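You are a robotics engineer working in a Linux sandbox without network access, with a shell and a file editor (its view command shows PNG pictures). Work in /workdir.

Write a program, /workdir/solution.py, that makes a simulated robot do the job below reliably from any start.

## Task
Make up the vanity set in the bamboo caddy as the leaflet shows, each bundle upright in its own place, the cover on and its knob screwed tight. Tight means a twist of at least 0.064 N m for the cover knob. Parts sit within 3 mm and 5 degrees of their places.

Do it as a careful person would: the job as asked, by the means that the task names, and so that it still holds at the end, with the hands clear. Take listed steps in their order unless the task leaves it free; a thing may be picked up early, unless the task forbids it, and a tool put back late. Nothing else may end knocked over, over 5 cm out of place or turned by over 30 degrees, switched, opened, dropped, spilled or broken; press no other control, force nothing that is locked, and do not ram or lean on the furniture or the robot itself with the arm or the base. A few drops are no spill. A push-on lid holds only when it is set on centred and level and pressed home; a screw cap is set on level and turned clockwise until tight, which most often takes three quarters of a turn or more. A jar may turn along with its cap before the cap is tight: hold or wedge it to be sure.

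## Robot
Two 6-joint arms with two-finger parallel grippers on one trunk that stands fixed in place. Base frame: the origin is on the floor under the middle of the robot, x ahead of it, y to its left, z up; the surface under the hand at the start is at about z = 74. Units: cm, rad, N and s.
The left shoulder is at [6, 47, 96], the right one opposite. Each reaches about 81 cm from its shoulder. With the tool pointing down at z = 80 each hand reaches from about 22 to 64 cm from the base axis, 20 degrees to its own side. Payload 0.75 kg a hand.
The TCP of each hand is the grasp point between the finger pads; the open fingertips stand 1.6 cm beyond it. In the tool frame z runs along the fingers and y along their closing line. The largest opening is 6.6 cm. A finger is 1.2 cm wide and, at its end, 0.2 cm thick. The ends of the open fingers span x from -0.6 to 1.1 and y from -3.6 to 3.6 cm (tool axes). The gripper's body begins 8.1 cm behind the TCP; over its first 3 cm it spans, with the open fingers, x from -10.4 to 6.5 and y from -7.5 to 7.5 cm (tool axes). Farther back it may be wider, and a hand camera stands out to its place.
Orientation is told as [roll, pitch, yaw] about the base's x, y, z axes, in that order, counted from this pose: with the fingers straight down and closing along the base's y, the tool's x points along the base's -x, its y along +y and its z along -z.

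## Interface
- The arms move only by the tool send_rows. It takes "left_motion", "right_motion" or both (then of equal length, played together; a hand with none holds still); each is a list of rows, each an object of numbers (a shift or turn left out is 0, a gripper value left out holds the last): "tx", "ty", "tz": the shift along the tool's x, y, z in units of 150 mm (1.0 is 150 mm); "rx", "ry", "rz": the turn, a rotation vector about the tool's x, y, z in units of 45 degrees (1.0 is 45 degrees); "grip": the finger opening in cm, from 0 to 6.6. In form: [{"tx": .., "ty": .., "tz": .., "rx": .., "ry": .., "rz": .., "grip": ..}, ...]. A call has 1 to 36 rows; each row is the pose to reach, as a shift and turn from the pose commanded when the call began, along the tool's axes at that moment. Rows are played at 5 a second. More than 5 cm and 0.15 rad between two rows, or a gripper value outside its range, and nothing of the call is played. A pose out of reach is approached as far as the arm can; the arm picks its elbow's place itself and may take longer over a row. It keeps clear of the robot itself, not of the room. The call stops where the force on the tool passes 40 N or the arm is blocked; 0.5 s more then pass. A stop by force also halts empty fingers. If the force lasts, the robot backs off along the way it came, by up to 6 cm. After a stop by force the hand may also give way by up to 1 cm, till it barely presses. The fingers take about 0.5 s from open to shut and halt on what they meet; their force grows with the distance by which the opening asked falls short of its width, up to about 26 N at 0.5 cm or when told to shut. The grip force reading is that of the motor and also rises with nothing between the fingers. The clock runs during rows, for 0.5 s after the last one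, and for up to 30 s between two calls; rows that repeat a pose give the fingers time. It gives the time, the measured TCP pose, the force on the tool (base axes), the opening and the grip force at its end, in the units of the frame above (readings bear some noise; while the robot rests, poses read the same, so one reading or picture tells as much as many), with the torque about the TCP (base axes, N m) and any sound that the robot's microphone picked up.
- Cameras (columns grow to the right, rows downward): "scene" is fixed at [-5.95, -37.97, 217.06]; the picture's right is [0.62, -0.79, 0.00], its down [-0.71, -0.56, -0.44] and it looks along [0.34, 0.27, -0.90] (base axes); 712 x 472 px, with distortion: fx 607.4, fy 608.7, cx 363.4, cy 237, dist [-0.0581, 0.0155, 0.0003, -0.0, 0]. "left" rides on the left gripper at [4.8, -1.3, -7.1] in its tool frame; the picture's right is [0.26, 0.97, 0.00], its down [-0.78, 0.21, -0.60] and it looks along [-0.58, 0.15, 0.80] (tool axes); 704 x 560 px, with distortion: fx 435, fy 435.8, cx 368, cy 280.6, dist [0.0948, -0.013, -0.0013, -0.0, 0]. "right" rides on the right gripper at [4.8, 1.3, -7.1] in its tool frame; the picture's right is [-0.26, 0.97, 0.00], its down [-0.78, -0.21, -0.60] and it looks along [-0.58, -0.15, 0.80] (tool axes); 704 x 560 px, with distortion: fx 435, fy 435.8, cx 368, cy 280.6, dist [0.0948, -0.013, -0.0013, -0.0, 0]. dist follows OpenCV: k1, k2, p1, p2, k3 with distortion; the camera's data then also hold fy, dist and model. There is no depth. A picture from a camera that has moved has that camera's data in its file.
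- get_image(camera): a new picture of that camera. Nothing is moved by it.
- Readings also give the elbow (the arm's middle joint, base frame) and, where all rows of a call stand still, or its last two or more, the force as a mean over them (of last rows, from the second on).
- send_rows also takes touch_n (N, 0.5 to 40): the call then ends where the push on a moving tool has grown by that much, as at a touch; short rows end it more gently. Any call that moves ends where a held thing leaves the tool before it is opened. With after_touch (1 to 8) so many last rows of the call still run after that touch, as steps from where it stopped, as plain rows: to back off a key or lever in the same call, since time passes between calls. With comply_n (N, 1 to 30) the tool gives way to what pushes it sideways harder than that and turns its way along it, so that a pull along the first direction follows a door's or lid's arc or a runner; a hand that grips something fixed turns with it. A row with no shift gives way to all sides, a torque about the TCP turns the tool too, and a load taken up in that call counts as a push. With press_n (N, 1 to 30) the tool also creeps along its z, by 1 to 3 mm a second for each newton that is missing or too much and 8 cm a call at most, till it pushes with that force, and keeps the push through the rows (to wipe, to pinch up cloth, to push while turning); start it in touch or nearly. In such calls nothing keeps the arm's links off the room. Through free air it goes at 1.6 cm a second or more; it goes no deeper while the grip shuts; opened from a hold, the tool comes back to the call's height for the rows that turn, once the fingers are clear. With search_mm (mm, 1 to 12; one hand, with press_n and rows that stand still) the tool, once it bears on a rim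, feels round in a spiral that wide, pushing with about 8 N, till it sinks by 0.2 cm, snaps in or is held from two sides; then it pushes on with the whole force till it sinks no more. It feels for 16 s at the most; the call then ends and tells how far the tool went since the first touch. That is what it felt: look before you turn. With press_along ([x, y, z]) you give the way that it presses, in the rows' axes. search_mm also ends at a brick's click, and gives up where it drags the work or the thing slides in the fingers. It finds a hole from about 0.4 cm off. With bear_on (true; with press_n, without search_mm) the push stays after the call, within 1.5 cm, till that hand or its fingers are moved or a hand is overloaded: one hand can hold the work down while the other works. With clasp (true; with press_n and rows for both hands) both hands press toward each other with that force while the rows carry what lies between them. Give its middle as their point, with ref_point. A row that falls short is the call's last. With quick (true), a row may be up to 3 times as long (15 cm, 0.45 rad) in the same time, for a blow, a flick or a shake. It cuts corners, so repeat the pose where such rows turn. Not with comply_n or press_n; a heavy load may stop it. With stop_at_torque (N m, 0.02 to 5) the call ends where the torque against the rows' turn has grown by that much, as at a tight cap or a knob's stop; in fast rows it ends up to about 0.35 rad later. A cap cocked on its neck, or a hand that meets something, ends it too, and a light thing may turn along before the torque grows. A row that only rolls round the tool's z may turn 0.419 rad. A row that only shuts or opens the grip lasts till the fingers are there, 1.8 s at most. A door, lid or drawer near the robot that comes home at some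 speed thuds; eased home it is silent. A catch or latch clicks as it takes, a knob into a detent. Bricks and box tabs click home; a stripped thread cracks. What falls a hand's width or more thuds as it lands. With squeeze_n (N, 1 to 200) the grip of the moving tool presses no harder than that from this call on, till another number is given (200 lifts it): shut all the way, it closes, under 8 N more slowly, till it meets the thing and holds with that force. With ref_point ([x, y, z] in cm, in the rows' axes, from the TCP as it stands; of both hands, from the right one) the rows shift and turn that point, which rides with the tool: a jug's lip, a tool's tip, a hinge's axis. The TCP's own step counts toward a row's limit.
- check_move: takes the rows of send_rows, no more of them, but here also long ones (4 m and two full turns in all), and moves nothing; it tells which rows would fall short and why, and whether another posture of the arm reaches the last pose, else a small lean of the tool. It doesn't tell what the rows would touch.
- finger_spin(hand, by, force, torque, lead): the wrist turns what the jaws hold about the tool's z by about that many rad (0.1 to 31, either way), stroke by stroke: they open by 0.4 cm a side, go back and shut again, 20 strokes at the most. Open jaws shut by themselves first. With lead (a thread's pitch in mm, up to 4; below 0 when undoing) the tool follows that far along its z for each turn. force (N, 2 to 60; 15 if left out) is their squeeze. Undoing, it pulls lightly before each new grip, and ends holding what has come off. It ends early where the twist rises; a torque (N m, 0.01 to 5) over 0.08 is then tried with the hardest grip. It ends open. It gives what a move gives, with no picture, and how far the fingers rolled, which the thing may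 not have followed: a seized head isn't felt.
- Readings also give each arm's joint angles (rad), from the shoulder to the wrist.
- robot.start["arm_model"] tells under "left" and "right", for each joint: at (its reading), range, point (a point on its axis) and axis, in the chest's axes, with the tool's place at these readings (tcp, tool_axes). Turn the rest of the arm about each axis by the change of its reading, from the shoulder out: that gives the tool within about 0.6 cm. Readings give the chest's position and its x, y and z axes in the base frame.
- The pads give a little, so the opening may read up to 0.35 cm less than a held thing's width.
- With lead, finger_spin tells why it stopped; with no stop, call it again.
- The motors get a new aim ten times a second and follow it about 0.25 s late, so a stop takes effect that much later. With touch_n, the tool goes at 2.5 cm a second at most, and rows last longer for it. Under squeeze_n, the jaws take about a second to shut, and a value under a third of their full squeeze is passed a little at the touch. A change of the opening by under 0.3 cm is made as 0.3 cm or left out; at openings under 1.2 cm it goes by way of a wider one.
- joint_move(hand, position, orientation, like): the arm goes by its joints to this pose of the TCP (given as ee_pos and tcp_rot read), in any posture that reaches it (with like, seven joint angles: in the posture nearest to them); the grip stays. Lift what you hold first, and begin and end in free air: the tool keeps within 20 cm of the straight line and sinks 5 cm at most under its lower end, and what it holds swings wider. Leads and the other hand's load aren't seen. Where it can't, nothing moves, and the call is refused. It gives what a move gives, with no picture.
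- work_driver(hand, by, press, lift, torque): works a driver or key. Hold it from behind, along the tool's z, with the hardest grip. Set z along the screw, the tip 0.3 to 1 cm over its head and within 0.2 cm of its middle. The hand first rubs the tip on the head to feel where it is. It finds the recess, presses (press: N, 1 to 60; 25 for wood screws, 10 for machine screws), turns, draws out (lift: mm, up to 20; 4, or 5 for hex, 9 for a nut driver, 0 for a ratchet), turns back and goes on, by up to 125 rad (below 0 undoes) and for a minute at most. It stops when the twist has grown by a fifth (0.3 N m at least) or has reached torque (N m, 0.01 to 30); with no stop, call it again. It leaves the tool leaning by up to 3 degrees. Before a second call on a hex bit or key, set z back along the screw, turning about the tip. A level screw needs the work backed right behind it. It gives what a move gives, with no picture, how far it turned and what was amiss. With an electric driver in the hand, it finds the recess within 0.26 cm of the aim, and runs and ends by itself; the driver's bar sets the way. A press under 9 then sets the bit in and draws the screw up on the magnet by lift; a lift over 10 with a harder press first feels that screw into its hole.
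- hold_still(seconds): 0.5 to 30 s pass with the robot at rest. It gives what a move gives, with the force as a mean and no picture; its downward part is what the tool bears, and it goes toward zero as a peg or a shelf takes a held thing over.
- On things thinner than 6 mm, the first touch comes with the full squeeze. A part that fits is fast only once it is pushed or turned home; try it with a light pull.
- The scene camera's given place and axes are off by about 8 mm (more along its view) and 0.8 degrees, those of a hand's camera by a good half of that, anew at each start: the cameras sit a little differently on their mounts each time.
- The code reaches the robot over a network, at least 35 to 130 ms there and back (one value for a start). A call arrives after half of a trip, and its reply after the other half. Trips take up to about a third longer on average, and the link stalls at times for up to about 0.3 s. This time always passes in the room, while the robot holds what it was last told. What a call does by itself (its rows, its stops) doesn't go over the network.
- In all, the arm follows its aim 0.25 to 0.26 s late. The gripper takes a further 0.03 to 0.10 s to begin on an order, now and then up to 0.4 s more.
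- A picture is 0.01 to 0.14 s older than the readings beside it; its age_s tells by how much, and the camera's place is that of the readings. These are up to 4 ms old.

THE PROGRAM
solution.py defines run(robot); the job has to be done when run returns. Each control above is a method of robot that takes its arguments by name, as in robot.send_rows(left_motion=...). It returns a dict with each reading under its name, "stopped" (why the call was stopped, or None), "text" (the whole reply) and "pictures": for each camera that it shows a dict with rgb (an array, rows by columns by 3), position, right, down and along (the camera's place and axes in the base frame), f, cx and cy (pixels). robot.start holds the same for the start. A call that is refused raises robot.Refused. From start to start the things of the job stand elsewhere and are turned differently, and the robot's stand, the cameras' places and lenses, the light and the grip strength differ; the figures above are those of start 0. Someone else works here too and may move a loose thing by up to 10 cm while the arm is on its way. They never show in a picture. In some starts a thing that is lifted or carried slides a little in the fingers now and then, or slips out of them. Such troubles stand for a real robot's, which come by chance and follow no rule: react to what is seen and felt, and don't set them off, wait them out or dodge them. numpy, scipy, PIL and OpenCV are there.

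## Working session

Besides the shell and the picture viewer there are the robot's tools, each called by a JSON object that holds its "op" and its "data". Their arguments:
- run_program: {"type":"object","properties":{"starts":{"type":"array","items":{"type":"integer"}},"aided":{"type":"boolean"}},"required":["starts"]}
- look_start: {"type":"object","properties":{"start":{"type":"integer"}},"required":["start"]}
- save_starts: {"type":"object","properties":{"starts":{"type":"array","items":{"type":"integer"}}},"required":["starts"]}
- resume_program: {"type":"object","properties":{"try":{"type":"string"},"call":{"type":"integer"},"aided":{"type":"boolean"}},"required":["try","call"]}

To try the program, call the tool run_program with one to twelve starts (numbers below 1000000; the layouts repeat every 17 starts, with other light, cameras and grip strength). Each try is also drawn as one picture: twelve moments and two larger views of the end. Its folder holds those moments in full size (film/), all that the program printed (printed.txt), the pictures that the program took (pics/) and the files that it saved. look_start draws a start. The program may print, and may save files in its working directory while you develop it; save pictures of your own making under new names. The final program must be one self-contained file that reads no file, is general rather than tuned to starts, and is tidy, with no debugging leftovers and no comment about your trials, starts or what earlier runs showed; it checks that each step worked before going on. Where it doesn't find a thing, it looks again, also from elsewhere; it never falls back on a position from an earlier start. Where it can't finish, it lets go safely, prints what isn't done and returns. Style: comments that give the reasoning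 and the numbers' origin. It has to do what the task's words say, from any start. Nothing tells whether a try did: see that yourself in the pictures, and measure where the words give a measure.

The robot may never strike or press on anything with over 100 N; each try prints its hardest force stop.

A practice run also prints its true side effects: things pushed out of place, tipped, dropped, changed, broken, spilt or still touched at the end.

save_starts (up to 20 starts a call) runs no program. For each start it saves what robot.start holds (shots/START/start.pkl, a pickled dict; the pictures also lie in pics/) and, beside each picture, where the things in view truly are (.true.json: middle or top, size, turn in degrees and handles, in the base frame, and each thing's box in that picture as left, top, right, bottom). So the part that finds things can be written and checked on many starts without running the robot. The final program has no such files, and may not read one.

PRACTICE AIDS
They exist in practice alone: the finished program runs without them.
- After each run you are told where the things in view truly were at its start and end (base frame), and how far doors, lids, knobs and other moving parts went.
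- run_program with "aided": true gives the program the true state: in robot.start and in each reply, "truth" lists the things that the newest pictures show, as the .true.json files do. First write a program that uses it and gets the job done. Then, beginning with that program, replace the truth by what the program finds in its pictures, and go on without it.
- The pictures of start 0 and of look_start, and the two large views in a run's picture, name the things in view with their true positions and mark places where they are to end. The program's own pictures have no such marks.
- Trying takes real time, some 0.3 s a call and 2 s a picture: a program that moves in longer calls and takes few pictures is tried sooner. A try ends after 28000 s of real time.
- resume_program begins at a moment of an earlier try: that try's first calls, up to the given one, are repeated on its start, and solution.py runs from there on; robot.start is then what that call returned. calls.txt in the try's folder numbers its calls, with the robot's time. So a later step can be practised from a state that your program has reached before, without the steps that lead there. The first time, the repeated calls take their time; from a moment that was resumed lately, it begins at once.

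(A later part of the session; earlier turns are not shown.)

```bash
cd /workdir && cat src/40_arm.py src/45_motion.py src/50_room.py
```

```text
# ---------------------------------------------------------------------------
# An arm: where its hand truly is, and how to get it somewhere.
# ---------------------------------------------------------------------------

# Each joint's axis and its place on the link before, as arm_model tells them.
LINKS = ((Z, (0, 0, 0)), (Y, (0, 0, 0)), (Y, (5.955, 0, 30)),
         (Z, (0, 0, 30)), (Y, (0, 0, 0)), (Z, (0, 0, 19.97)))
HAND_LENGTH = 19.97
# The joints' ranges, less the errors of their readings. The elbow stays 0.3 rad
# short of straight and the wrist 0.3 rad from its singular pose.
LOWEST = np.array([-2.8, -1.6, 0.5, -2.8, 0.3, -2.9])
HIGHEST = np.array([2.8, 1.19, 2.9, 2.8, 2.12, 2.9])
FINGERS_DOWN = np.diag([-1.0, 1.0, -1.0])
OPEN = 6.6
# The fingers' inner faces fall back from their tips, so they bear on their last centimetres.
PAD, TIP, CORNER = np.array([0.35, 0.0, 0.8]), np.array([0.35, 0.0, 1.4]), np.array([0.9, 0.0, 1.65])


def chain(q):
    """The frames behind the six joints, from the shoulder; the last is the tool."""
    frames = [np.eye(4)]
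    for joint, (axis, place) in enumerate(LINKS):
        frames.append(frames[-1] @ hinge(axis, q[..., joint], place))
    return np.stack(frames[1:], -3)


def angles_for(tool):
    """The joint angles, elbow up, for a tool pose in the shoulder's frame."""
    x, y, z = np.moveaxis(tool[..., :3, 3] - HAND_LENGTH * tool[..., :3, 2], -1, 0)
    upper, crook = np.hypot(5.955, 30), np.arctan2(5.955, 30)
    bend = np.arccos(np.clip((x * x + y * y + z * z - upper ** 2 - 30 ** 2) / (60 * upper), -1, 1))
    waist = np.arctan2(y, x)
    shoulder = np.arctan2(np.hypot(x, y), z) - np.arctan2(30 * np.sin(bend), upper + 30 * np.cos(bend)) - crook
    rest = hinge(Y, -shoulder - bend - crook) @ hinge(Z, -waist) @ tool
    return np.stack([waist, shoulder, bend + crook, np.arctan2(rest[..., 1, 2], rest[..., 0, 2]),
                     np.arccos(np.clip(rest[..., 2, 2], -1, 1)),
                     np.arctan2(rest[..., 2, 1], -rest[..., 2, 0])], -1)


def joint_twists(frames):
    """The twist, in the frame around the arm, that a radian of each joint gives."""
    return np.stack([adjoint(frames[..., joint, :, :])[..., 3 + axis]
                     for joint, (axis, _) in enumerate(LINKS)], -1)


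def within_range(q, slack=0.0):
    """Whether postures are allowed; in passing, the margins may be used up to some slack (rad)."""
    return ((q > LOWEST - slack) & (q < HIGHEST + slack / 4)).all(-1)


class Calibration:
    """Takes joint readings to true poses in the caddy's frame.

    The readings are off by the arm's stand, by an offset in each joint and by
    the seats of fingers and camera. These 24 errors are fitted to every sight
    of the board and of the fingers; then about 0.3 mm are left.
    """

    PRIOR = spread_of([2, 2, 0.8], [0.012, 0.012, 0.025],       # stand, as the scene camera tells it
                      [0.04, 0.015, 0.015, 0.08, 0.04, 0.05],    # joints
                      [0.08] * 3, [0.004] * 3,                   # fingers
                      [0.45] * 3, [0.007] * 3)                   # camera
    JOINT_NOISE = 0.0006  # rad; the readings come in steps of 0.0015

    def __init__(self, shoulder, mount):
        self.told_shoulder, self.told_mount = shoulder, mount
        self.errors, self.spread = np.zeros(24), self.PRIOR
        self.board_sights, self.finger_sights = [], []
        self.apply()

    def apply(self):
        stand, self.offsets, tip, seat = self.errors.reshape(4, 6)
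        self.shoulder = nudge(np.eye(4), stand) @ self.told_shoulder
        self.tip, self.mount = nudge(np.eye(4), tip), nudge(self.told_mount, seat)

    def frames(self, q):
        return self.shoulder @ chain(q + self.offsets)

    def tool(self, q):
        return self.frames(q)[..., -1, :, :] @ self.tip

    def angles(self, tool):
        return angles_for(inverse(self.shoulder) @ tool @ inverse(self.tip)) - self.offsets

    def slopes(self, q):
        """The camera's pose, and its twist in the caddy's frame for a unit of each error."""
        frames = self.frames(q)
        tool = frames[..., -1, :, :] @ self.tip
        camera = tool @ self.mount
        stand = np.broadcast_to(np.eye(6), q.shape[:-1] + (6, 6))
        return camera, np.concatenate([stand, joint_twists(frames), adjoint(tool), adjoint(camera)], -1)

    def noise(self, slopes):
        joints = slopes[..., 6:12] * self.JOINT_NOISE
        return joints @ np.swapaxes(joints, -1, -2)

    def camera(self, q):
        """The camera's pose, and the covariance of its twist in the caddy's frame."""
        camera, slopes = self.slopes(q)
        return camera, slopes @ self.spread @ slopes.T + 2 * self.noise(slopes)

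    def solve(self):
        """Gauss-Newton over all sights; each is a seen pose with its information and pull."""
        for _ in range(3):
            information = np.linalg.inv(self.PRIOR)
            pull = -information @ self.errors
            for seen, known, drawn in self.finger_sights:
                slopes = np.hstack([np.zeros((6, 18)), -adjoint(self.mount)])
                information += slopes.T @ known @ slopes
                pull += slopes.T @ (drawn - known @ twist_between(seen, inverse(self.mount)))
            if self.board_sights:
                q, seen, known, drawn = map(np.array, zip(*self.board_sights))
                camera, slopes = self.slopes(q)
                miss = twist_between(seen, inverse(camera))[..., None]
                # Sights from other postures count less, so what the model lacks stays local.
                distance = length((q - q[-1])[:, :5])[:, None, None]
                blend = np.linalg.inv(np.eye(6) + known @ self.noise(slopes) * (1 + 4 * distance))
                back = -np.swapaxes(slopes, 1, 2) @ blend
                information -= (back @ known @ slopes).sum(0)
                pull += (back @ (drawn[..., None] - known @ miss)).sum(0)[:, 0]
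            self.spread = np.linalg.inv(information)
            self.errors = self.errors + self.spread @ pull
            self.apply()


def tool_slopes(q, point=(0, 0, 0)):
    """How a point of the tool shifts and turns, in the shoulder's axes, for a radian of each joint."""
    frames = chain(q)
    return adjoint(pose(-carry(frames[-1], point))) @ joint_twists(frames)


class Friction:
    """Learns, by a Kalman filter, how far each joint stays behind its command.

    A joint rests anywhere in a band around the command and is dragged by the
    band's edge. The state holds each band's half width, its middle, its sag
    for each cm of the hand's lever, and a twist by which the whole aim is off.
    """

    # The same move, made again and again, scatters by this much at the tool (cm, rad) and in each joint.
    TOOL_SCATTER, JOINT_SCATTER = spread_of([0.07] * 3, [0.0025] * 3), spread_of([0.0017] * 6)

    def __init__(self):
        self.state = 1e-3 * np.r_[4, 13, 6.5, 1.5, 1.3, 4, np.zeros(6), 0, 0.2, 0.07, 0, 0.3, 0, np.zeros(6)]
        self.spread = spread_of([0.001] * 6, [0.004] * 6, [0.0001] * 6, [0.15] * 3, [0.005] * 3)

    @staticmethod
    def slopes(q, direction):
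        lever = -tool_slopes(q, (0, 0, -HAND_LENGTH / 2))[2]
        return np.hstack([-np.eye(6) * direction, np.eye(6), np.diag(lever), np.linalg.inv(tool_slopes(q))])

    def lag(self, q, direction):
        return self.slopes(q, direction) @ self.state

    def learn(self, q, direction, lag, travel):
        self.spread[6:12, 6:12] += 0.0005 ** 2 * (0.1 + 4 * travel) * np.eye(6)
        moved = direction != 0
        slopes = self.slopes(q, direction)[moved]
        miss = lag[moved] - slopes @ self.state
        doubt = (slopes @ self.spread @ slopes.T + self.JOINT_SCATTER[moved][:, moved]
                 + slopes[:, 18:] @ self.TOOL_SCATTER @ slopes[:, 18:].T)
        doubt *= max(1, miss @ np.linalg.solve(doubt, miss) / 20)  # a touch, not friction
        gain = np.linalg.solve(doubt, slopes @ self.spread).T
        self.state = self.state + gain @ miss
        self.spread = self.spread - gain @ slopes @ self.spread


def strides(path):
    """How far the tool goes between postures; a row may be 5 cm or 0.15 rad, so a radian counts 36 cm."""
    tools = chain(path)[:, -1]
    moves = twist_between(tools[:-1], tools[1:])
    return np.maximum(length(moves[:, :3]), 36 * length(moves[:, 3:]))


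class Arm:
    """Moves one arm by joint paths, with the joints' friction made up for."""

    # N m for a radian between command and reading, from pushing on the mat.
    STIFFNESS = np.array([43.0, 265.0, 227.0, 10.0, 37.0, 10.0])

    def __init__(self, robot, side):
        self.robot, self.side = robot, side
        self.sign = 1 if side == "right" else -1
        self.shoulder = pose((6, -47 * self.sign, 96))
        # It rests folded; under a scene camera on its own side it also turns away from the table.
        waist = self.sign * (-0.7 if self.sign * robot.start["pictures"]["scene"]["position"][1] < -40 else 0.22)
        self.park = np.array([waist, -0.43, 2.1, 0, 1.48, waist])
        self.friction, self.model, self.load = Friction(), None, None
        self.read(robot.start)
        self.command, self.adrift = self.q.copy(), False

    def read(self, reply):
        # The third of the seven readings is a blank; the left arm counts its rolls the other way.
        self.q = np.delete(reply[self.side + "_joint angles"], 2) * [self.sign, 1, 1, self.sign, 1, self.sign]
        self.gap, self.reply = reply[self.side + "_finger_gap"], reply

    @property
    def tool(self):
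        return self.model.tool(self.q)

    @property
    def parked(self):
        return length(self.q - self.park) < 0.2

    def send(self, commands, grip=None, **options):
        """Play joint commands as rows, each told from the pose commanded before the call."""
        commands = np.vstack([self.command, commands])
        commands = np.vstack([np.linspace(a, b, int(way / 4.5) + 2)[1:]
                              for a, b, way in zip(commands, commands[1:], strides(commands))])
        for part in np.array_split(commands, -(-len(commands) // 36)):
            steps = twist_between(chain(self.command)[-1], chain(part)[:, -1]) / np.repeat([15, np.pi / 4], 3)
            rows = [dict(zip(("tx", "ty", "tz", "rx", "ry", "rz"), map(float, step))) for step in steps]
            if grip is not None:
                rows = [dict(row, grip=float(grip)) for row in rows]
            try:
                self.read(self.robot.send_rows(**{self.side + "_motion": rows}, **options))
            except self.robot.Refused as refusal:
                raise Trouble(f"a move was refused: {refusal}") from refusal
            self.command = part[-1]
            if self.reply["stopped"]:
                # The robot now takes the measured pose for its command, so the lag counts from here.
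                self.command, self.friction = self.q.copy(), Friction()
                raise Trouble(self.reply["stopped"])
            if "out of reach" in self.reply["text"]:
                # The command now stands where the row fell short, which is not told.
                self.command, self.adrift = self.q - self.friction.lag(self.q, 0), True
                raise Trouble(f"the {self.side} arm fell short")

    def anchor(self):
        """Give the command as a pose in the base frame, so that it is known exactly again."""
        tool = self.shoulder @ chain(self.command)[-1]
        orientation = Rotation.from_matrix(tool[:3, :3] @ FINGERS_DOWN).as_euler("xyz")
        with suppress(self.robot.Refused):
            self.read(self.robot.joint_move(hand=self.side, position=tool[:3, 3].tolist(), orientation=orientation.tolist(),
                                            like=self.reply[self.side + "_joint angles"]))
            self.adrift, self.friction = False, Friction()

    def follow(self, path, step=3.5, grip=None, free=True, **options):
        """Go along a dense joint path, step cm a row at most, easing in and out. Free moves teach about friction."""
        path = np.vstack([self.q, path])
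        way = np.r_[0, np.cumsum(strides(path) + 1e-9)]
        count = int(np.ceil(way[-1] / step)) + (3 if way[-1] > 0.7 else 1)
        speeds = np.minimum(1, np.minimum(np.arange(1, count + 1), np.arange(count, 0, -1)) ** 1.5 / 5)
        marks = way[-1] * np.cumsum(speeds) / speeds.sum()
        rows = np.array([np.interp(marks, way, joint) for joint in path.T]).T
        dragged, command, direction, commands = self.q, self.command, np.zeros(6), []
        for row in rows:
            # A joint keeps its command until it has to move by more than the readings' error.
            moving = np.abs(row - dragged) > np.where(direction * (row - dragged) > 0, 0, 0.001)
            direction = np.where(moving, np.sign(row - dragged), direction)
            dragged = np.where(moving, row, dragged)
            command = np.where(moving, row - self.friction.lag(row, direction), command)
            commands.append(command)
        self.send(commands + [command] * (1 + (way[-1] > 3)), grip, **options)
        if free and direction.any():
            self.friction.learn(self.q, direction, self.q - command, length(self.q - path[0]))

    def straight(self, target, start=None):
        """The joint path on which the tool goes straight to a pose."""
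        start = self.tool if start is None else start
        twist = twist_between(start, target)
        count = int(length(twist[:3]) / 0.5 + length(twist[3:]) / 0.05) + 2
        return self.model.angles(between(start, target, np.linspace(0, 1, count)))

    def line(self, target, step=1.5, **options):
        path = self.straight(target)
        if not within_range(path, 0.16).all():
            raise Trouble(f"the {self.side} arm does not reach")
        self.follow(path, step, **options)

    def aim(self, target, point=PAD, within=0.1, tries=5):
        """Bring a point of the tool over its place in the target pose, to within so many cm.

        Each move lands about 0.7 mm off at random, so it is made again until one is good.
        """
        for _ in range(tries):
            miss = carry(self.tool, point) - carry(target, point)
            if length(miss[:2]) < within and abs(miss[2]) < 0.17 and length(twist_between(self.tool, target)[3:]) < 0.02:
                return True
            self.line(target, 1.0)
        return False

    def press(self, force, shifts=((0, 0, 0),)):
        """Push down with a force (N) from where the tool is, by the joints' springs, through some shifts."""
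        slopes = adjoint(pose(-carry(self.tool, PAD))) @ joint_twists(self.model.frames(self.q))
        spring = -force * slopes[Z] / 100 / self.STIFFNESS
        path = self.model.angles(shifted(self.tool, np.array(shifts, float)))
        self.send(np.vstack([path, path[-1]]) + spring - self.friction.lag(self.q, np.tanh(spring / 0.002)))

    def relax(self):
        """Take out of the joints what spring their friction would not hold."""
        self.send([np.clip(self.command, *(self.q - self.friction.lag(self.q, 0.7 * side) for side in SIDES))])

    def grip(self, gap, squeeze=200):
        self.send([self.command] * 3, gap, squeeze_n=squeeze)
        for _ in range(4):
            before = self.gap
            if abs(before - gap) < 0.1:
                break
            self.send([self.command] * 2)
            if abs(self.gap - before) < 0.02:
                break

    def mount(self):
        """The camera's pose on the tool, as the robot tells it."""
        start = self.robot.start
        axes = Rotation.from_euler("xyz", start[self.side + "_tcp_rot"]).as_matrix() @ FINGERS_DOWN
        return inverse(pose(start[self.side + "_ee_pos"], axes)) @ Picture(start["pictures"][self.side]).told_pose


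# ---------------------------------------------------------------------------
# Keeping clear: the arm as balls, all else as boxes and cylinders.
# ---------------------------------------------------------------------------

class Blocks:
    """Obstacles, each a (pose, half sizes, round) triple."""

    def __init__(self, blocks):
        self.blocks = [(inverse(place).astype(np.float32), np.array(half, np.float32), is_round,
                        place[2, 3] + np.abs(place[2, :3]) @ half) for place, half, is_round in blocks]

    def distance(self, points, radii=0.0):
        """The gap (cm) from each ball to the nearest block or the table; 4 at most."""
        points = np.asarray(points, np.float32)
        radii = np.broadcast_to(radii, points.shape[:-1])
        low = points[..., 2] - radii
        gap = np.minimum(low - TABLE_TOP, 4.0)
        for back, half, is_round, top in self.blocks:
            near = low < top + 4
            out = np.abs(carry(back, points[near]))
            if is_round:
                out[:, 0], out[:, 1] = length(out[:, :2]), -9
            out -= half
            gap[near] = np.minimum(gap[near], length(np.maximum(out, 0)) + np.minimum(out.max(1), 0) - radii[near])
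        return gap


def block(xs, ys, zs):
    low, high = np.array([xs, ys, zs], float).T
    return pose((low + high) / 2), np.abs(high - low) / 2, False


MAT_BLOCK = block((-28, 28), (-14, 16), (-2, 0))
ANYWHERE = block((-50, 50), (-25, 30), (-2, 7.5))  # where a part may stand that is not found
BACK_OF_TABLE = block((-50, 50), (26, 60), (-2, 26))  # likewise for the leaflet
TRUNK_BLOCK = block((-40, 17.5), (-65, 65), (0, 83.8))  # in the base frame, as check_move outlines it
FIXED_BLOCKS = ([block((-8.1, 8.1), (a * 2.2, a * 2.9), (0, CADDY_RIM)) for a in SIDES]
                + [block((a * 7.4, a * 8.1), (-2.9, 2.9), (0, CADDY_RIM)) for a in SIDES]
                + [block((a * 6.7, a * 8.8), (-3.6, 3.6), (0, 0.95)) for a in SIDES]
                + [block((-8, 8), (-2.8, 2.8), (0, CADDY_FLOOR))]
                + [block((x - 1.1, x + 1.1), (y - 2.8, y + 2.8), (0, HOLDER_RIM)) for x, y in HOLDERS])


@lru_cache(maxsize=None)
def finger_points(gap):
    """Points on the fingers, closer together than a divider is thick plus twice the margin."""
    points = []
    for side in SIDES:
        tip, back = finger_corners(side, gap, 7.2).reshape(2, 4, 3)
        points += [ring for share in np.linspace(0, 1, 11) ** 1.3 for corners in [tip + share * (back - tip)]
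                   for ring in (corners, (corners + corners[[1, 3, 0, 2]]) / 2)]
    return np.vstack(points)


def hand_balls(gap, sign):
    """Rows of (x, y, z, radius) in the tool's frame: carriages, rail, bracket, camera, motor."""
    return np.array([(x, a * (gap / 2 + 2.6), -6.6, 1.7) for a in SIDES for x in (-1.3, 0.4)]
                    + [(x, y, -10.3, 2.4) for y in (-4.8, -1.6, 1.6, 4.8) for x in (-1.3, 1.0)]
                    + [(-5, 0, -11.2, 2.6), (-8, 0, -10.6, 2.8), (5.0, 1.3 * sign, -8.0, 1.8),
                       (0, 0, -14.5, 3.6), (0, 0, -19.5, 3.8)])


def arm_balls(arm, q, gap):
    """Centres and radii of the balls of an arm, without its fingers, at one or many postures."""
    frames = arm.model.frames(q)
    hand = hand_balls(gap, arm.sign)
    forearm = [(0, 0, z) for z in np.linspace(0, 25, 6)]
    upper = [(0, 0, z) for z in np.linspace(0, 30, 6)]
    centres = [carry(frames[..., 5, :, :], hand[:, :3]), carry(frames[..., 2, :, :], forearm),
               carry(frames[..., 1, :, :], upper)]
    return np.concatenate(centres, -2), np.r_[hand[:, 3], [4.0] * 6, [5.0] * 6]


def arches(start, end):
    """Joint paths between two postures, from low to high."""
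    for height in (0, 0.05, 0.1, 0.16, 0.24, 0.35, 0.5):
        for arch in height * np.array([(0, -1, 0, 0, 0, 0), (0, -1.6, 1.1, 0, 0.5, 0)])[:1 + (height > 0)]:
            corners = [start, start + arch, end + arch, end]
            yield np.vstack([np.linspace(a, b, int(np.abs(b - a) @ [40, 40, 30, 15, 15, 8]) + 2)
                             for a, b in zip(corners, corners[1:])])


def glides(arm, start, end):
    """Joint paths between two tool poses that stay low: straight, or around an end of the caddy."""
    for x, spin in [(0, 0), *product((20.5 * arm.sign, -20.5 * arm.sign), (0, 0.5, -0.5))]:
        tools = between(start, end, (0, 1 / 3, 2 / 3, 1, 1))
        if x:
            tools[1:3] = hinge(Z, spin, [(x, y, 0) for y in tools[::4, 1, 3]]) @ pose(axes=tools[1:3, :3, :3])
            tools[1:4, 2, 3] = end[2, 3] + 1.2  # over the knob
        path = np.vstack([arm.straight(b, a) for a, b in zip(tools, tools[1:])])
        if within_range(path, 0.05).all() and np.abs(np.diff(path, axis=0)).max() < 0.5:
            yield path
```

```bash
cd /workdir && cat src/55_cell.py src/60_survey.py src/62_seek.py
```

```text
# ---------------------------------------------------------------------------
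# What the robot knows of the table, and how it looks at it.
# ---------------------------------------------------------------------------

class Thing:
    """A loose part: its pose (None while it is not found) and how sure that is."""

    def __init__(self, name, kind, shape, half, x, foot):
        self.name, self.kind, self.shape = name, kind, shape
        self.half, self.is_round = np.array(half), kind in ("bundle", "knob")
        self.goal = pose((x, 0, foot + half[2]))
        self.place, self.last = None, None
        self.holder, self.held, self.grasp = None, None, None
        self.bearer = self.cap = None  # once they are screwed together: the knob's cover, and the cover's knob
        self.grasps = grasps_of(self)

    def now(self):
        return self.holder.tool @ self.held if self.holder else self.place

    def lose(self):
        if self.now() is not None:
            self.last = self.now()
        if self.holder:
            self.holder.load = None
        self.place = self.holder = None

    def block(self):
        return self.now(), self.half, self.is_round

    def skin(self):
        """Points on the outline of its block, at most about a cm apart."""
        if self.is_round:
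            ring = np.array([(np.cos(a), np.sin(a)) for a in np.arange(12) * np.pi / 6])
        else:
            xs, ys = (np.linspace(-1, 1, int(2 * h) + 2) for h in self.half[:2])
            ring = np.array([(x, y) for x in xs for y in ys if max(abs(x), abs(y)) == 1])
        return np.array([(x, y, z) for x, y in ring for z in np.linspace(-1, 1, 4)]) * self.half


class View:
    """A picture, its camera's pose, and the covariance of that pose's twist in the caddy's frame.

    Both are refined by the board if more than the share needed of its edges shows.
    """

    def __init__(self, cell, picture, camera, spread, needed, arm=None):
        self.picture, self.camera, self.spread, self.arm = picture, camera, spread, arm
        self.hands = [(hand_shape(a.gap), a.tool) for a in cell.arms]
        self.hands += [(LIMB, frame) for a in cell.arms if not arm for frame in a.model.frames(a.q)[1:3]]
        self.board = Fit(picture, camera, BOARD, np.eye(4), cell.scenery(BOARD) + self.hands, spread, cell.rng)
        self.on_board = self.board.count > 40 and self.board.support > needed
        if self.on_board:
            self.camera = inverse(self.board.sight()[0])
            self.spread = np.linalg.inv(self.board.information + self.board.stiffness)
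        if arm:
            self.gap, self.q = arm.gap, arm.q
            self.hands[cell.arms.index(arm)] = hand_shape(arm.gap), self.camera @ inverse(arm.model.mount)


class Sighting:
    """The twist by which a thing is off its expected place, from one view after the other.

    blurs holds for each view the covariance that its camera's own doubt adds to that twist.
    """

    def __init__(self, thing, place, prior, views, blurs, scenery, rng):
        self.twist, self.studs, spread = np.zeros(6), [], prior
        for view in views:
            others, here, blur = scenery + view.hands, nudge(place, self.twist), blurs[view]
            information, pull, trust = np.zeros((6, 6)), np.zeros(6), 1.0
            if thing.kind == "cover":
                stud = (Fit(view.picture, view.camera, thing.cap, here, others, spread + blur, rng) if thing.cap
                        else StudFit(view.picture, view.camera, here, others, spread + blur))
                self.studs.append(stud.support)
                if stud.support > 0.3:
                    information, pull = stud.information, stud.pull
                trust = 0.02  # its edges lie in bands 3 mm wide, and it is chance which side of them shows
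            doubt = np.linalg.inv(np.linalg.inv(spread + blur) + information)
            shift = doubt @ pull
            fit = Fit(view.picture, view.camera, thing.shape, nudge(here, shift), others, doubt, rng)
            if fit.count > 15 and fit.support > 0.28:
                information = information + trust * fit.information
                pull = pull + trust * (fit.pull + fit.information @ shift)
            blend = np.linalg.inv(np.eye(6) + information @ blur)
            spread = np.linalg.inv(np.linalg.inv(spread) + blend @ information)
            self.twist = self.twist + spread @ blend @ pull
        slop = spread_of([0.1 if thing.kind == "cover" else 0.02] * 3, [0.004] * 3)
        self.fits = [Fit(view.picture, view.camera, thing.shape, nudge(place, self.twist), scenery + view.hands,
                         blurs[view] + slop, None) for view in views]
        count = sum(fit.count for fit in self.fits)
        support = sum(fit.support * fit.count for fit in self.fits) / max(count, 30)
        # Over 0.4 of a part's edges show where it is, and about 0.2 by chance on other things.
        self.found = max(self.studs) > 0.3 or support > 0.6 if self.studs else support > 0.32
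        self.merit = (sum(fit.merit for fit in self.fits) * (0.3 if self.studs else 1) + 30 * sum(self.studs)
                      - self.twist @ np.linalg.solve(prior, self.twist) / 2)


class Cell:
    """The two arms, the board and the parts."""

    def __init__(self, robot):
        self.robot, self.rng = robot, np.random.default_rng(0)
        self.arms = [Arm(robot, "left"), Arm(robot, "right")]
        divider = Shape([box((-0.17, 0.17), (-2.14, 2.14), (-3.3, 3.3), "walnut")], 0.15, creased=False)
        self.dividers = [Thing(name, "divider", divider, (0.2, 2.15, 3.3), x, CADDY_FLOOR)
                         for name, x in zip(("left divider", "right divider"), SLOTS)]
        # The leaflet shows the bundles in this order from the left, each in the middle of its third.
        self.bundles = [Thing(name, "bundle", shape, (1.85, 1.85, half), x, CADDY_FLOOR) for name, shape, half, x in (
            ("pink bundle", swab_shape("pink", "pink sticks", "pink tips"), 3.75, -5),
            ("pad stack", pad_shape(), 3.45, 0),
            ("black bundle", swab_shape("black", "sticks", "black"), 3.75, 5))]
        self.cover = Thing("cover", "cover", cover_shape(), (8.1, 2.9, 2.9), 0, CADDY_SHOULDER)
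        self.knob = Thing("knob", "knob", knob_shape(), (1.4, 1.4, 1.3), 0, CADDY_SHOULDER + 5.85)
        self.things = self.dividers + self.bundles + [self.cover, self.knob]
        self.base = self.scene_camera = self.leaflet = self.lookout = None
        self.surveyed = self.inspected = self.tight = False

    def other(self, arm):
        return self.arms[arm is self.arms[0]]

    @property
    def covered(self):
        return self.cover.place is not None and in_caddy(self.cover.place)

    def besides(self, *things):
        """The other parts whose poses are known; a knob that is screwed on goes with its cover."""
        return [t for t in self.things if t not in things and (t.bearer or t) not in things and t.now() is not None]

    def scenery(self, but=None):
        """[(shape, pose)] of all that is known, but for the board or one thing."""
        return ([(shape, np.eye(4)) for shape in (TABLE, BOARD) if shape is not but]
                + [(LEAFLET, self.leaflet)] * (self.leaflet is not None)
                + [(t.shape, t.now()) for t in self.besides(but)])

    def picture(self, camera):
        return Picture(self.robot.get_image(camera=camera)["pictures"][camera])

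    def look(self, arm):
        """Take a picture with a hand camera; the board in it refines the arm's calibration."""
        # Once the search is narrow, fewer edges will do: the caddy has play in its blocks, so not all agree.
        needed = 0.45 if len(arm.model.board_sights) < 6 else 0.28
        view = View(self, self.picture(arm.side), *arm.model.camera(arm.q), needed, arm)
        if view.on_board:
            arm.model.board_sights.append((arm.q, *view.board.sight()))
            arm.model.solve()
        return view

    def looks(self, arm):
        """The views of the lookout, if one is posted, and of an arm."""
        return [self.look(a) for a in (self.lookout, arm) if a]

    def fit(self, thing, views, spread):
        """Fit a thing in some views and, if it is there, move it to where it is. Tells whether it is."""
        own = [view for view in views if thing.holder and view.arm is thing.holder]
        place = own[0].camera @ inverse(thing.holder.model.mount) @ thing.held if own else thing.now()
        back = adjoint(inverse(place))
        blurs = {view: back @ (view.spread + sum(v.spread for v in own)) @ back.T * (view not in own) for view in views}
        sightings = [Sighting(thing, place, spread, order, blurs, self.scenery(thing), rng)
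                     for order, rng in [(views, None)] + [(views[i:] + views[:i], self.rng) for i in range(len(views))]]
        # A search can be lured to a neighbour's stronger edges, so it has to explain more than staying does.
        sightings[0].merit += 2
        best = max(sightings, key=lambda sighting: sighting.merit)
        if best.found and thing.holder:
            thing.held = nudge(thing.held, best.twist)
        elif best.found:
            thing.place = nudge(thing.place, best.twist)
        return best.found

    # -- keeping clear ------------------------------------------------------

    def blocks(self, *but, mat=True):
        blocks = FIXED_BLOCKS + [(self.base @ TRUNK_BLOCK[0], *TRUNK_BLOCK[1:])] + [MAT_BLOCK] * mat
        blocks += [t.block() for t in self.besides(*but) if not t.holder]
        if any(t.now() is None for t in self.things):
            blocks.append(ANYWHERE)
        if self.leaflet is None:
            blocks.append(BACK_OF_TABLE)
        else:
            blocks.append((self.leaflet @ pose((0, 0, -3)), LEAFLET_HALF + (0.5, 1, 3.3), False))
        return Blocks(blocks)

    def room(self, arm, path, blocks, gap=None, alone=False):
        """For each posture, the least gap (cm) of the fingers, and that of the arm's bulk."""
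        gap = arm.gap if gap is None else gap
        centres, radii = arm_balls(arm, path, gap)
        fingers = blocks.distance(carry(arm.model.tool(path), finger_points(round(gap, 1)))).min(-1)
        # The robot guards its trunk by its own readings, so it has to be clear by those as well.
        hand = np.vstack([hand_balls(gap, arm.sign), [(0, side * (gap / 2 + 0.5), 0, 1.3) for side in SIDES]])
        told = carry(arm.shoulder @ chain(path)[..., -1, :, :], hand[:, :3])
        bulk = np.minimum(blocks.distance(centres, radii).min(-1), Blocks([TRUNK_BLOCK]).distance(told, hand[:, 3]).min(-1))
        if alone:
            return fingers, bulk
        other = self.other(arm)
        others, other_radii = arm_balls(other, other.q, OPEN)
        apart = (length(centres[..., None, :] - others) - radii[:, None] - other_radii).min((-1, -2))
        # The fingers stand 6 cm out from the balls, on either hand.
        return fingers, np.minimum(bulk, apart - 9)

    def first_clear(self, arm, paths, margin, load, held, **options):
        """The first of some joint paths that keeps a margin (cm), or None. Its ends are as clear as they are."""
        blocks = self.blocks(load)
        for path in paths:
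            room, tools = np.minimum(*self.room(arm, path, blocks, **options)), arm.model.tool(path)
            if load:
                room = np.minimum(room, blocks.distance(carry(tools @ held, load.skin())).min(-1))
            wanted = np.minimum(*[room[i] - 0.3 + 0.3 * length((tools - tools[i])[:, :3, 3]) for i in (0, -1)])
            if (room > np.minimum(wanted, margin)).all():
                return path
        return None

    def route(self, arm, end):
        """A clear joint path to a posture, or None. The arm trails and, unless it is slow, cuts corners by 2 cm."""
        load, path = (arm.load, arm.load and arm.load.held), None
        if arm.load and by_stud(arm.load.grasp):
            path = self.first_clear(arm, glides(arm, arm.tool, arm.model.tool(end)), 0.6, *load)
        return self.first_clear(arm, arches(arm.q, end), 2.2, *load) if path is None else path

    def travel(self, arm, q, grip=None):
        if arm is self.lookout:
            self.lookout = None
        path = self.route(arm, q)
        if path is None:
            raise Trouble(f"no clear way for the {arm.side} arm")
        arm.follow(path, 3.6 if not arm.load else 1.8 if by_stud(arm.load.grasp) else 2.8, grip)

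    def park(self, arm):
        if not arm.parked:
            self.travel(arm, arm.park)
        if arm.adrift:
            arm.anchor()


# ---------------------------------------------------------------------------
# Looking around.
# ---------------------------------------------------------------------------

def overview(cell):
    """A view of the scene camera, with both arms out of its way; the board tells where that camera is."""
    for arm in cell.arms:
        cell.park(arm)
    view = View(cell, cell.picture("scene"), cell.scene_camera, spread_of([0.5, 0.5, 1], [0.012] * 3), 0.35)
    if not view.on_board or (cell.surveyed and length(view.board.twist[:2]) > 0.6):
        cell.surveyed = False
        raise Trouble("the board is not where it was")
    return view


def viewpoints(cell, arm, target, distance):
    """Random postures from which an arm's camera sees a point from at least a distance, and their merits."""
    count, mount = 1500, arm.model.mount
    leans = turn(np.c_[cell.rng.uniform(-1.1, 1.1, (count, 2)), np.zeros(count)])
    axes = leans @ hinge(Z, cell.rng.uniform(-np.pi, np.pi, count))[:, :3, :3] @ FINGERS_DOWN
    # The fingers hide the picture's lower third, so the target is put above its middle.
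    sight = axes @ mount[:3, :3] @ unit((0, -0.25, 1))
    far = distance * cell.rng.uniform(1, 1.4, (count, 1))
    q = arm.model.angles(pose(target - far * sight - axes @ mount[:3, 3], axes))
    good = within_range(q) & (np.abs(q[:, 3]) < 1.6) & (np.abs(q[:, 5]) < 2.4) & (q[:, 2] > 0.75) & (sight[:, 2] < -0.55)
    return q[good], -0.15 * length(q[good] - arm.q) - far[good, 0] / distance


def go_to_best(cell, arm, q, merit, grip=None):
    """Travel to the best of some postures that is well clear of everything. Tells whether there is one."""
    roomy = np.minimum(*cell.room(arm, q, cell.blocks())) > 3.5
    for choice in q[roomy][np.argsort(-merit[roomy])[:40]]:
        if cell.route(arm, choice) is not None:
            cell.travel(arm, choice, grip)
            return True
    return False


def look_at(cell, arm, target, distance, earlier, grip=None):
    """Look at a point from about a distance, in a posture unlike those of earlier views. Gives one view or none."""
    q, merit = viewpoints(cell, arm, target, distance)
    merit += np.min([length((q - view.q) * (1, 1, 1, 0.7, 1, 0.4)) for view in earlier if view.arm is arm]
                    + [np.ones(len(q))], 0)
    return [cell.look(arm)] if go_to_best(cell, arm, q, merit, grip) else []


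def post_lookout(cell, thing, end):
    """Bring the free hand's camera to where it sees a held part from the side, all the way down to its end.

    The holding hand's own camera cannot tell a part that has slid from one that has swung.
    """
    holder, arm = thing.holder, cell.other(thing.holder)
    target = (thing.now()[:3, 3] + end[:3, 3]) / 2
    q, merit = viewpoints(cell, arm, target, 26)
    eyes = (arm.model.tool(q) @ arm.model.mount)[:, :3, 3]
    sights = unit(target - eyes)
    merit += 1.5 * length(np.cross(sights, unit(target - (holder.tool @ holder.model.mount)[:3, 3]))) + sights[:, 2]
    merit += np.minimum(np.abs(sights @ holder.tool[:3, 1]), 0.5)  # a swing in the grip shows along its axis
    points = thing.skin()[::5]
    for i in np.argsort(-merit)[:80]:
        for place in (thing.now(), end):
            rays = carry(place, points) - eyes[i]
            screens = cell.scenery(thing)[2:] + [(hand_shape(holder.gap), place @ inverse(thing.held))]
            merit[i] += np.mean(trace(screens, eyes[i], unit(rays))[0] > length(rays))
    cell.lookout = arm if go_to_best(cell, arm, q, merit, OPEN) else None


def seat_camera(cell, views):
    """Find the fingers' outlines, which tell where the camera sits on the hand.

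    One view can take a finger's ridge for its outline, so each view's answer is tried in all.
    """
    model = views[0].arm.model

    def fits(mount, spread):
        return [Fit(view.picture, view.camera, finger_shape(view.gap), view.camera @ inverse(mount),
                    cell.scenery(), spread, cell.rng) for view in views]

    wide = 2 * adjoint(model.mount) @ model.PRIOR[18:, 18:] @ adjoint(model.mount).T
    guesses = [inverse(fit.sight()[0]) for fit in fits(model.mount, wide)]
    best = max((fits(guess, wide / 400) for guess in guesses), key=lambda tried: sum(fit.support for fit in tried))
    model.finger_sights = [fit.sight() for fit in best if fit.count > 40 and fit.support > 0.5]
    model.solve()


def sweep(cell, arm):
    """Views of an arm's half of the table, from unlike postures and with several finger gaps."""
    views = []
    for x, y, distance, gap in ((0, 2, 36, OPEN), (14, 4, 34, OPEN), (24, -8, 30, 4.0), (4, -10, 28, OPEN),
                                (22, 14, 30, 3.0), (2, 12, 28, OPEN), (0, 0, 24, OPEN)):
        views += look_at(cell, arm, np.array([arm.sign * x, y, 2]), distance, views, gap)
    cell.park(arm)
    return views


def rests_of(thing):
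    """The ways in which a part rests on level ground, as poses over the point under its middle."""
    upright, lying = pose((0, 0, thing.half[2])), hinge(Y, np.pi / 2, (0, 0, thing.half[0] - 0.03))
    return {"divider": [lying], "bundle": [upright, lying], "cover": [upright],
            "knob": [upright, lying, hinge(Y, np.pi, (0, 0, thing.half[2]))]}[thing.kind]


def match(cell, thing, views, reach, grain):
    """Move a thing to where its edges fit best in several views at once, and tell how well (0 to 1).

    reach limits the shift and turn along the caddy's axes; grain is the pictures' blur in cm.
    """
    start, sights = thing.place, []
    for view in sorted(views, key=lambda view: length(view.camera[:3, 3] - start[:3, 3])):
        pixels = grain * view.picture.focal[0] / length(view.camera[:3, 3] - start[:3, 3])
        blur = 2 ** int(np.clip(round(np.log2(pixels)), 0, 3))
        edges = Edges(view.picture, view.camera, thing.shape, start, cell.scenery(thing) + view.hands, min(blur, 3), 90)
        if len(edges) >= 10 and len(sights) < 6:
            sights.append((view, edges, blur))

    def places(rows):
        turns = rows[..., 3:] - thing.is_round * (rows[..., 3:] @ start[:3, 2:3]) * start[:3, 2]
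        return pose(start[:3, 3] + rows[..., :3], turn(turns) @ start[:3, :3])

    def score(rows):
        tried = places(rows)
        return sum(len(edges) * edges.scores(view.picture, inverse(view.camera) @ tried, blur)
                   for view, edges, blur in sights) / (sum(len(edges) for _, edges, _ in sights) + 20)

    if not sights:
        return 0.0
    row, merit = climb(score, -np.array(reach), reach, 600, cell.rng, 120)
    thing.place = places(row)
    return merit


def levelled(thing, homes):
    """The resting pose that is nearest to a thing's pose: in one of its homes, or else on level ground."""
    place, options = thing.place, []
    for home in homes:
        if length(place[:3, 3] - home[:3, 3]) < 1:
            return pose((*place[:2, 3], home[2, 3]), home[:3, :3])
    for rest in rests_of(thing):
        # The part's own direction that points up; a round part may have rolled.
        up = unit(place[2, :3] * (1, 1, 0)) if thing.is_round and abs(rest[2, 2]) < 0.5 else rest[2, :3]
        for sign in SIDES if thing.kind in ("bundle", "divider") else (1,):
            axes = swing(sign * place[:3, :3] @ up, UP) @ place[:3, :3]
            options.append((sign * place[2, :3] @ up, pose((*place[:2, 3], level_at(place[:3, 3]) + rest[2, 3]), axes)))
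    return max(options, key=lambda option: option[0])[1]


def side_up(cell, cover, views):
    """The cover is as high as it is wide, so only its stud tells whether it has fallen on its side."""
    def merit(place):
        fits = [StudFit(view.picture, view.camera, place, cell.scenery(cover) + view.hands,
                        spread_of([0.15] * 3, [0.01] * 3)).support for view in views if view.arm]
        return sum(fits) / (np.count_nonzero(fits) + 1) + 0.1 * place[2, 2]

    return max(cover.place @ hinge(X, (0, np.pi / 2, -np.pi / 2)), key=merit)


def locate(cell, thing, views, middle=(0, 1), reach=(42, 27)):
    """Search views for a thing, first by its colours and then by its edges. Tells whether it is found."""
    low, high = np.subtract(middle, reach), np.add(middle, reach)
    scenery = cell.scenery(thing)
    hull = Hull(thing, [Cues(view, scenery, thing.shape) for view in views], (*low, TABLE_TOP + 0.2), (*high, 8.5))
    guesses = []
    for rest in rests_of(thing):
        spots = [np.full(2, np.inf)]

        def score(rows):
            fresh = (length(rows[:, None, :2] - spots) > 3.5).all(1) & ((level_at(rows) > 0) == inside)
            return hull.score(level_poses(rows, level_at(rows)) @ rest) * fresh

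        # The shade in the caddy passes for dark parts, so it gets one guess only.
        for inside in (False, False, False, True):
            row, merit = climb(score, (*low, 0), (*high, 2 * np.pi), 12000, cell.rng)
            spots.append(row[:2])
            guesses += [level_poses(row, level_at(row)) @ rest] * bool(merit > 0.1)
    homes = HOLDER_PLACES + [divider.goal for divider in cell.dividers] if thing.kind == "divider" else [thing.goal]
    taken = [t.place[:3, 3] for t in cell.things if t.place is not None and t is not thing and t.kind == thing.kind]
    # A part's edges score 0.3 to 0.6 where it is, and under 0.25 on other things.
    best, found = 0.27, None
    for number, thing.place in enumerate(guesses + homes):
        if number < len(guesses):
            match(cell, thing, views, (2, 2, 0, 0, 0, 0.4), 0.3)
        match(cell, thing, views, (0.4, 0.4, 0.4, 0.12, 0.12, 0.1), 0.15)
        merit = match(cell, thing, views, (0.15, 0.15, 0.15, 0.04, 0.04, 0.04), 0.05)
        if merit > best and hull.score(thing.place) > 0.1 and all(length(thing.place[:3, 3] - t) > 1 for t in taken):
            best, found = merit, thing.place
    thing.place = found
    if found is not None:
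        # It rests level, unless it fits clearly better leaning on something.
        thing.place = levelled(thing, homes)
        match(cell, thing, views, (0.5, 0.5, 0, 0, 0, 0.1), 0.15)
        if match(cell, thing, views, (0.15, 0.15, 0, 0, 0, 0.04), 0.05) < best * (0.8 if thing is cell.cover else 0.9):
            thing.place = found
        if thing is cell.cover and not in_caddy(thing.place):
            thing.place = side_up(cell, thing, views)
    return found is not None


def survey(cell):
    """Find the board and the leaflet, calibrate the arms while they look over the table, and find the parts."""
    for arm in cell.arms:
        arm.follow(np.linspace(arm.q, arm.park, 40))
    picture = cell.picture("scene")
    cell.base = inverse(find_board(picture, cell.rng))
    cell.scene_camera, cell.leaflet = cell.base @ picture.told_pose, None
    for arm in cell.arms:
        arm.model = Calibration(cell.base @ arm.shoulder, arm.mount())
    for thing in cell.things:
        thing.lose()
    views = [overview(cell)]
    cell.scene_camera = views[0].camera
    cell.leaflet = find_leaflet(views[0], cell.rng)
    for arm in cell.arms:
        own = sweep(cell, arm)
        if sum(view.on_board for view in own) < 4:
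            raise Trouble(f"the {arm.side} camera does not make out the board")
        seat_camera(cell, own)
        views += own
    for view in views[1:]:
        if cell.leaflet is None:
            cell.leaflet = find_leaflet(view, cell.rng)
    for thing in cell.dividers + cell.bundles + [cell.knob, cell.cover]:
        locate(cell, thing, views)
    cell.surveyed = True


def seek(cell, thing):
    """Find a part again: first around where it last was, then all over the table."""
    if thing.last is not None:
        spot = np.array([*thing.last[:2, 3], 2])
        arm = min(cell.arms, key=lambda arm: length(arm.model.shoulder[:3, 3] - spot))
        views = [overview(cell)]
        for distance in (34, 30, 28, 26):
            views += look_at(cell, arm, spot, distance, views, OPEN)
        if locate(cell, thing, views, spot[:2], (16, 16)):
            return
    if not locate(cell, thing, [overview(cell)] + [view for arm in cell.arms for view in sweep(cell, arm)]):
        raise Trouble(f"the {thing.name} is not found")


def inspect(cell):
    """Measure from both sides where the bundles stand in the caddy; they show through the cover, if faintly."""
    views, unseen = [], cell.bundles
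    for _ in range(3):
        for arm in sorted(cell.arms, key=lambda arm: arm is cell.lookout or arm.parked):
            cell.park(cell.other(arm))
            for view in look_at(cell, arm, np.array([2 * arm.sign, 0, 6]), 21, views, OPEN):
                # The caddy has 0.8 mm of play on the board, and it is the places in the caddy that count.
                caddy = Fit(view.picture, view.camera, CADDY, np.eye(4), cell.scenery() + view.hands,
                            resting_spread(np.eye(4), 0.06, 0.008, 0.01, 0.001), None)
                view.camera = inverse(caddy.sight()[0])
                views.append(view)
        unseen = [b for b in unseen if not (views and cell.fit(b, views[-2:], resting_spread(b.place, 0.2)))]
        if not unseen:
            break
    if not cell.covered:
        for bundle in unseen:
            bundle.lose()
    cell.inspected = True
```

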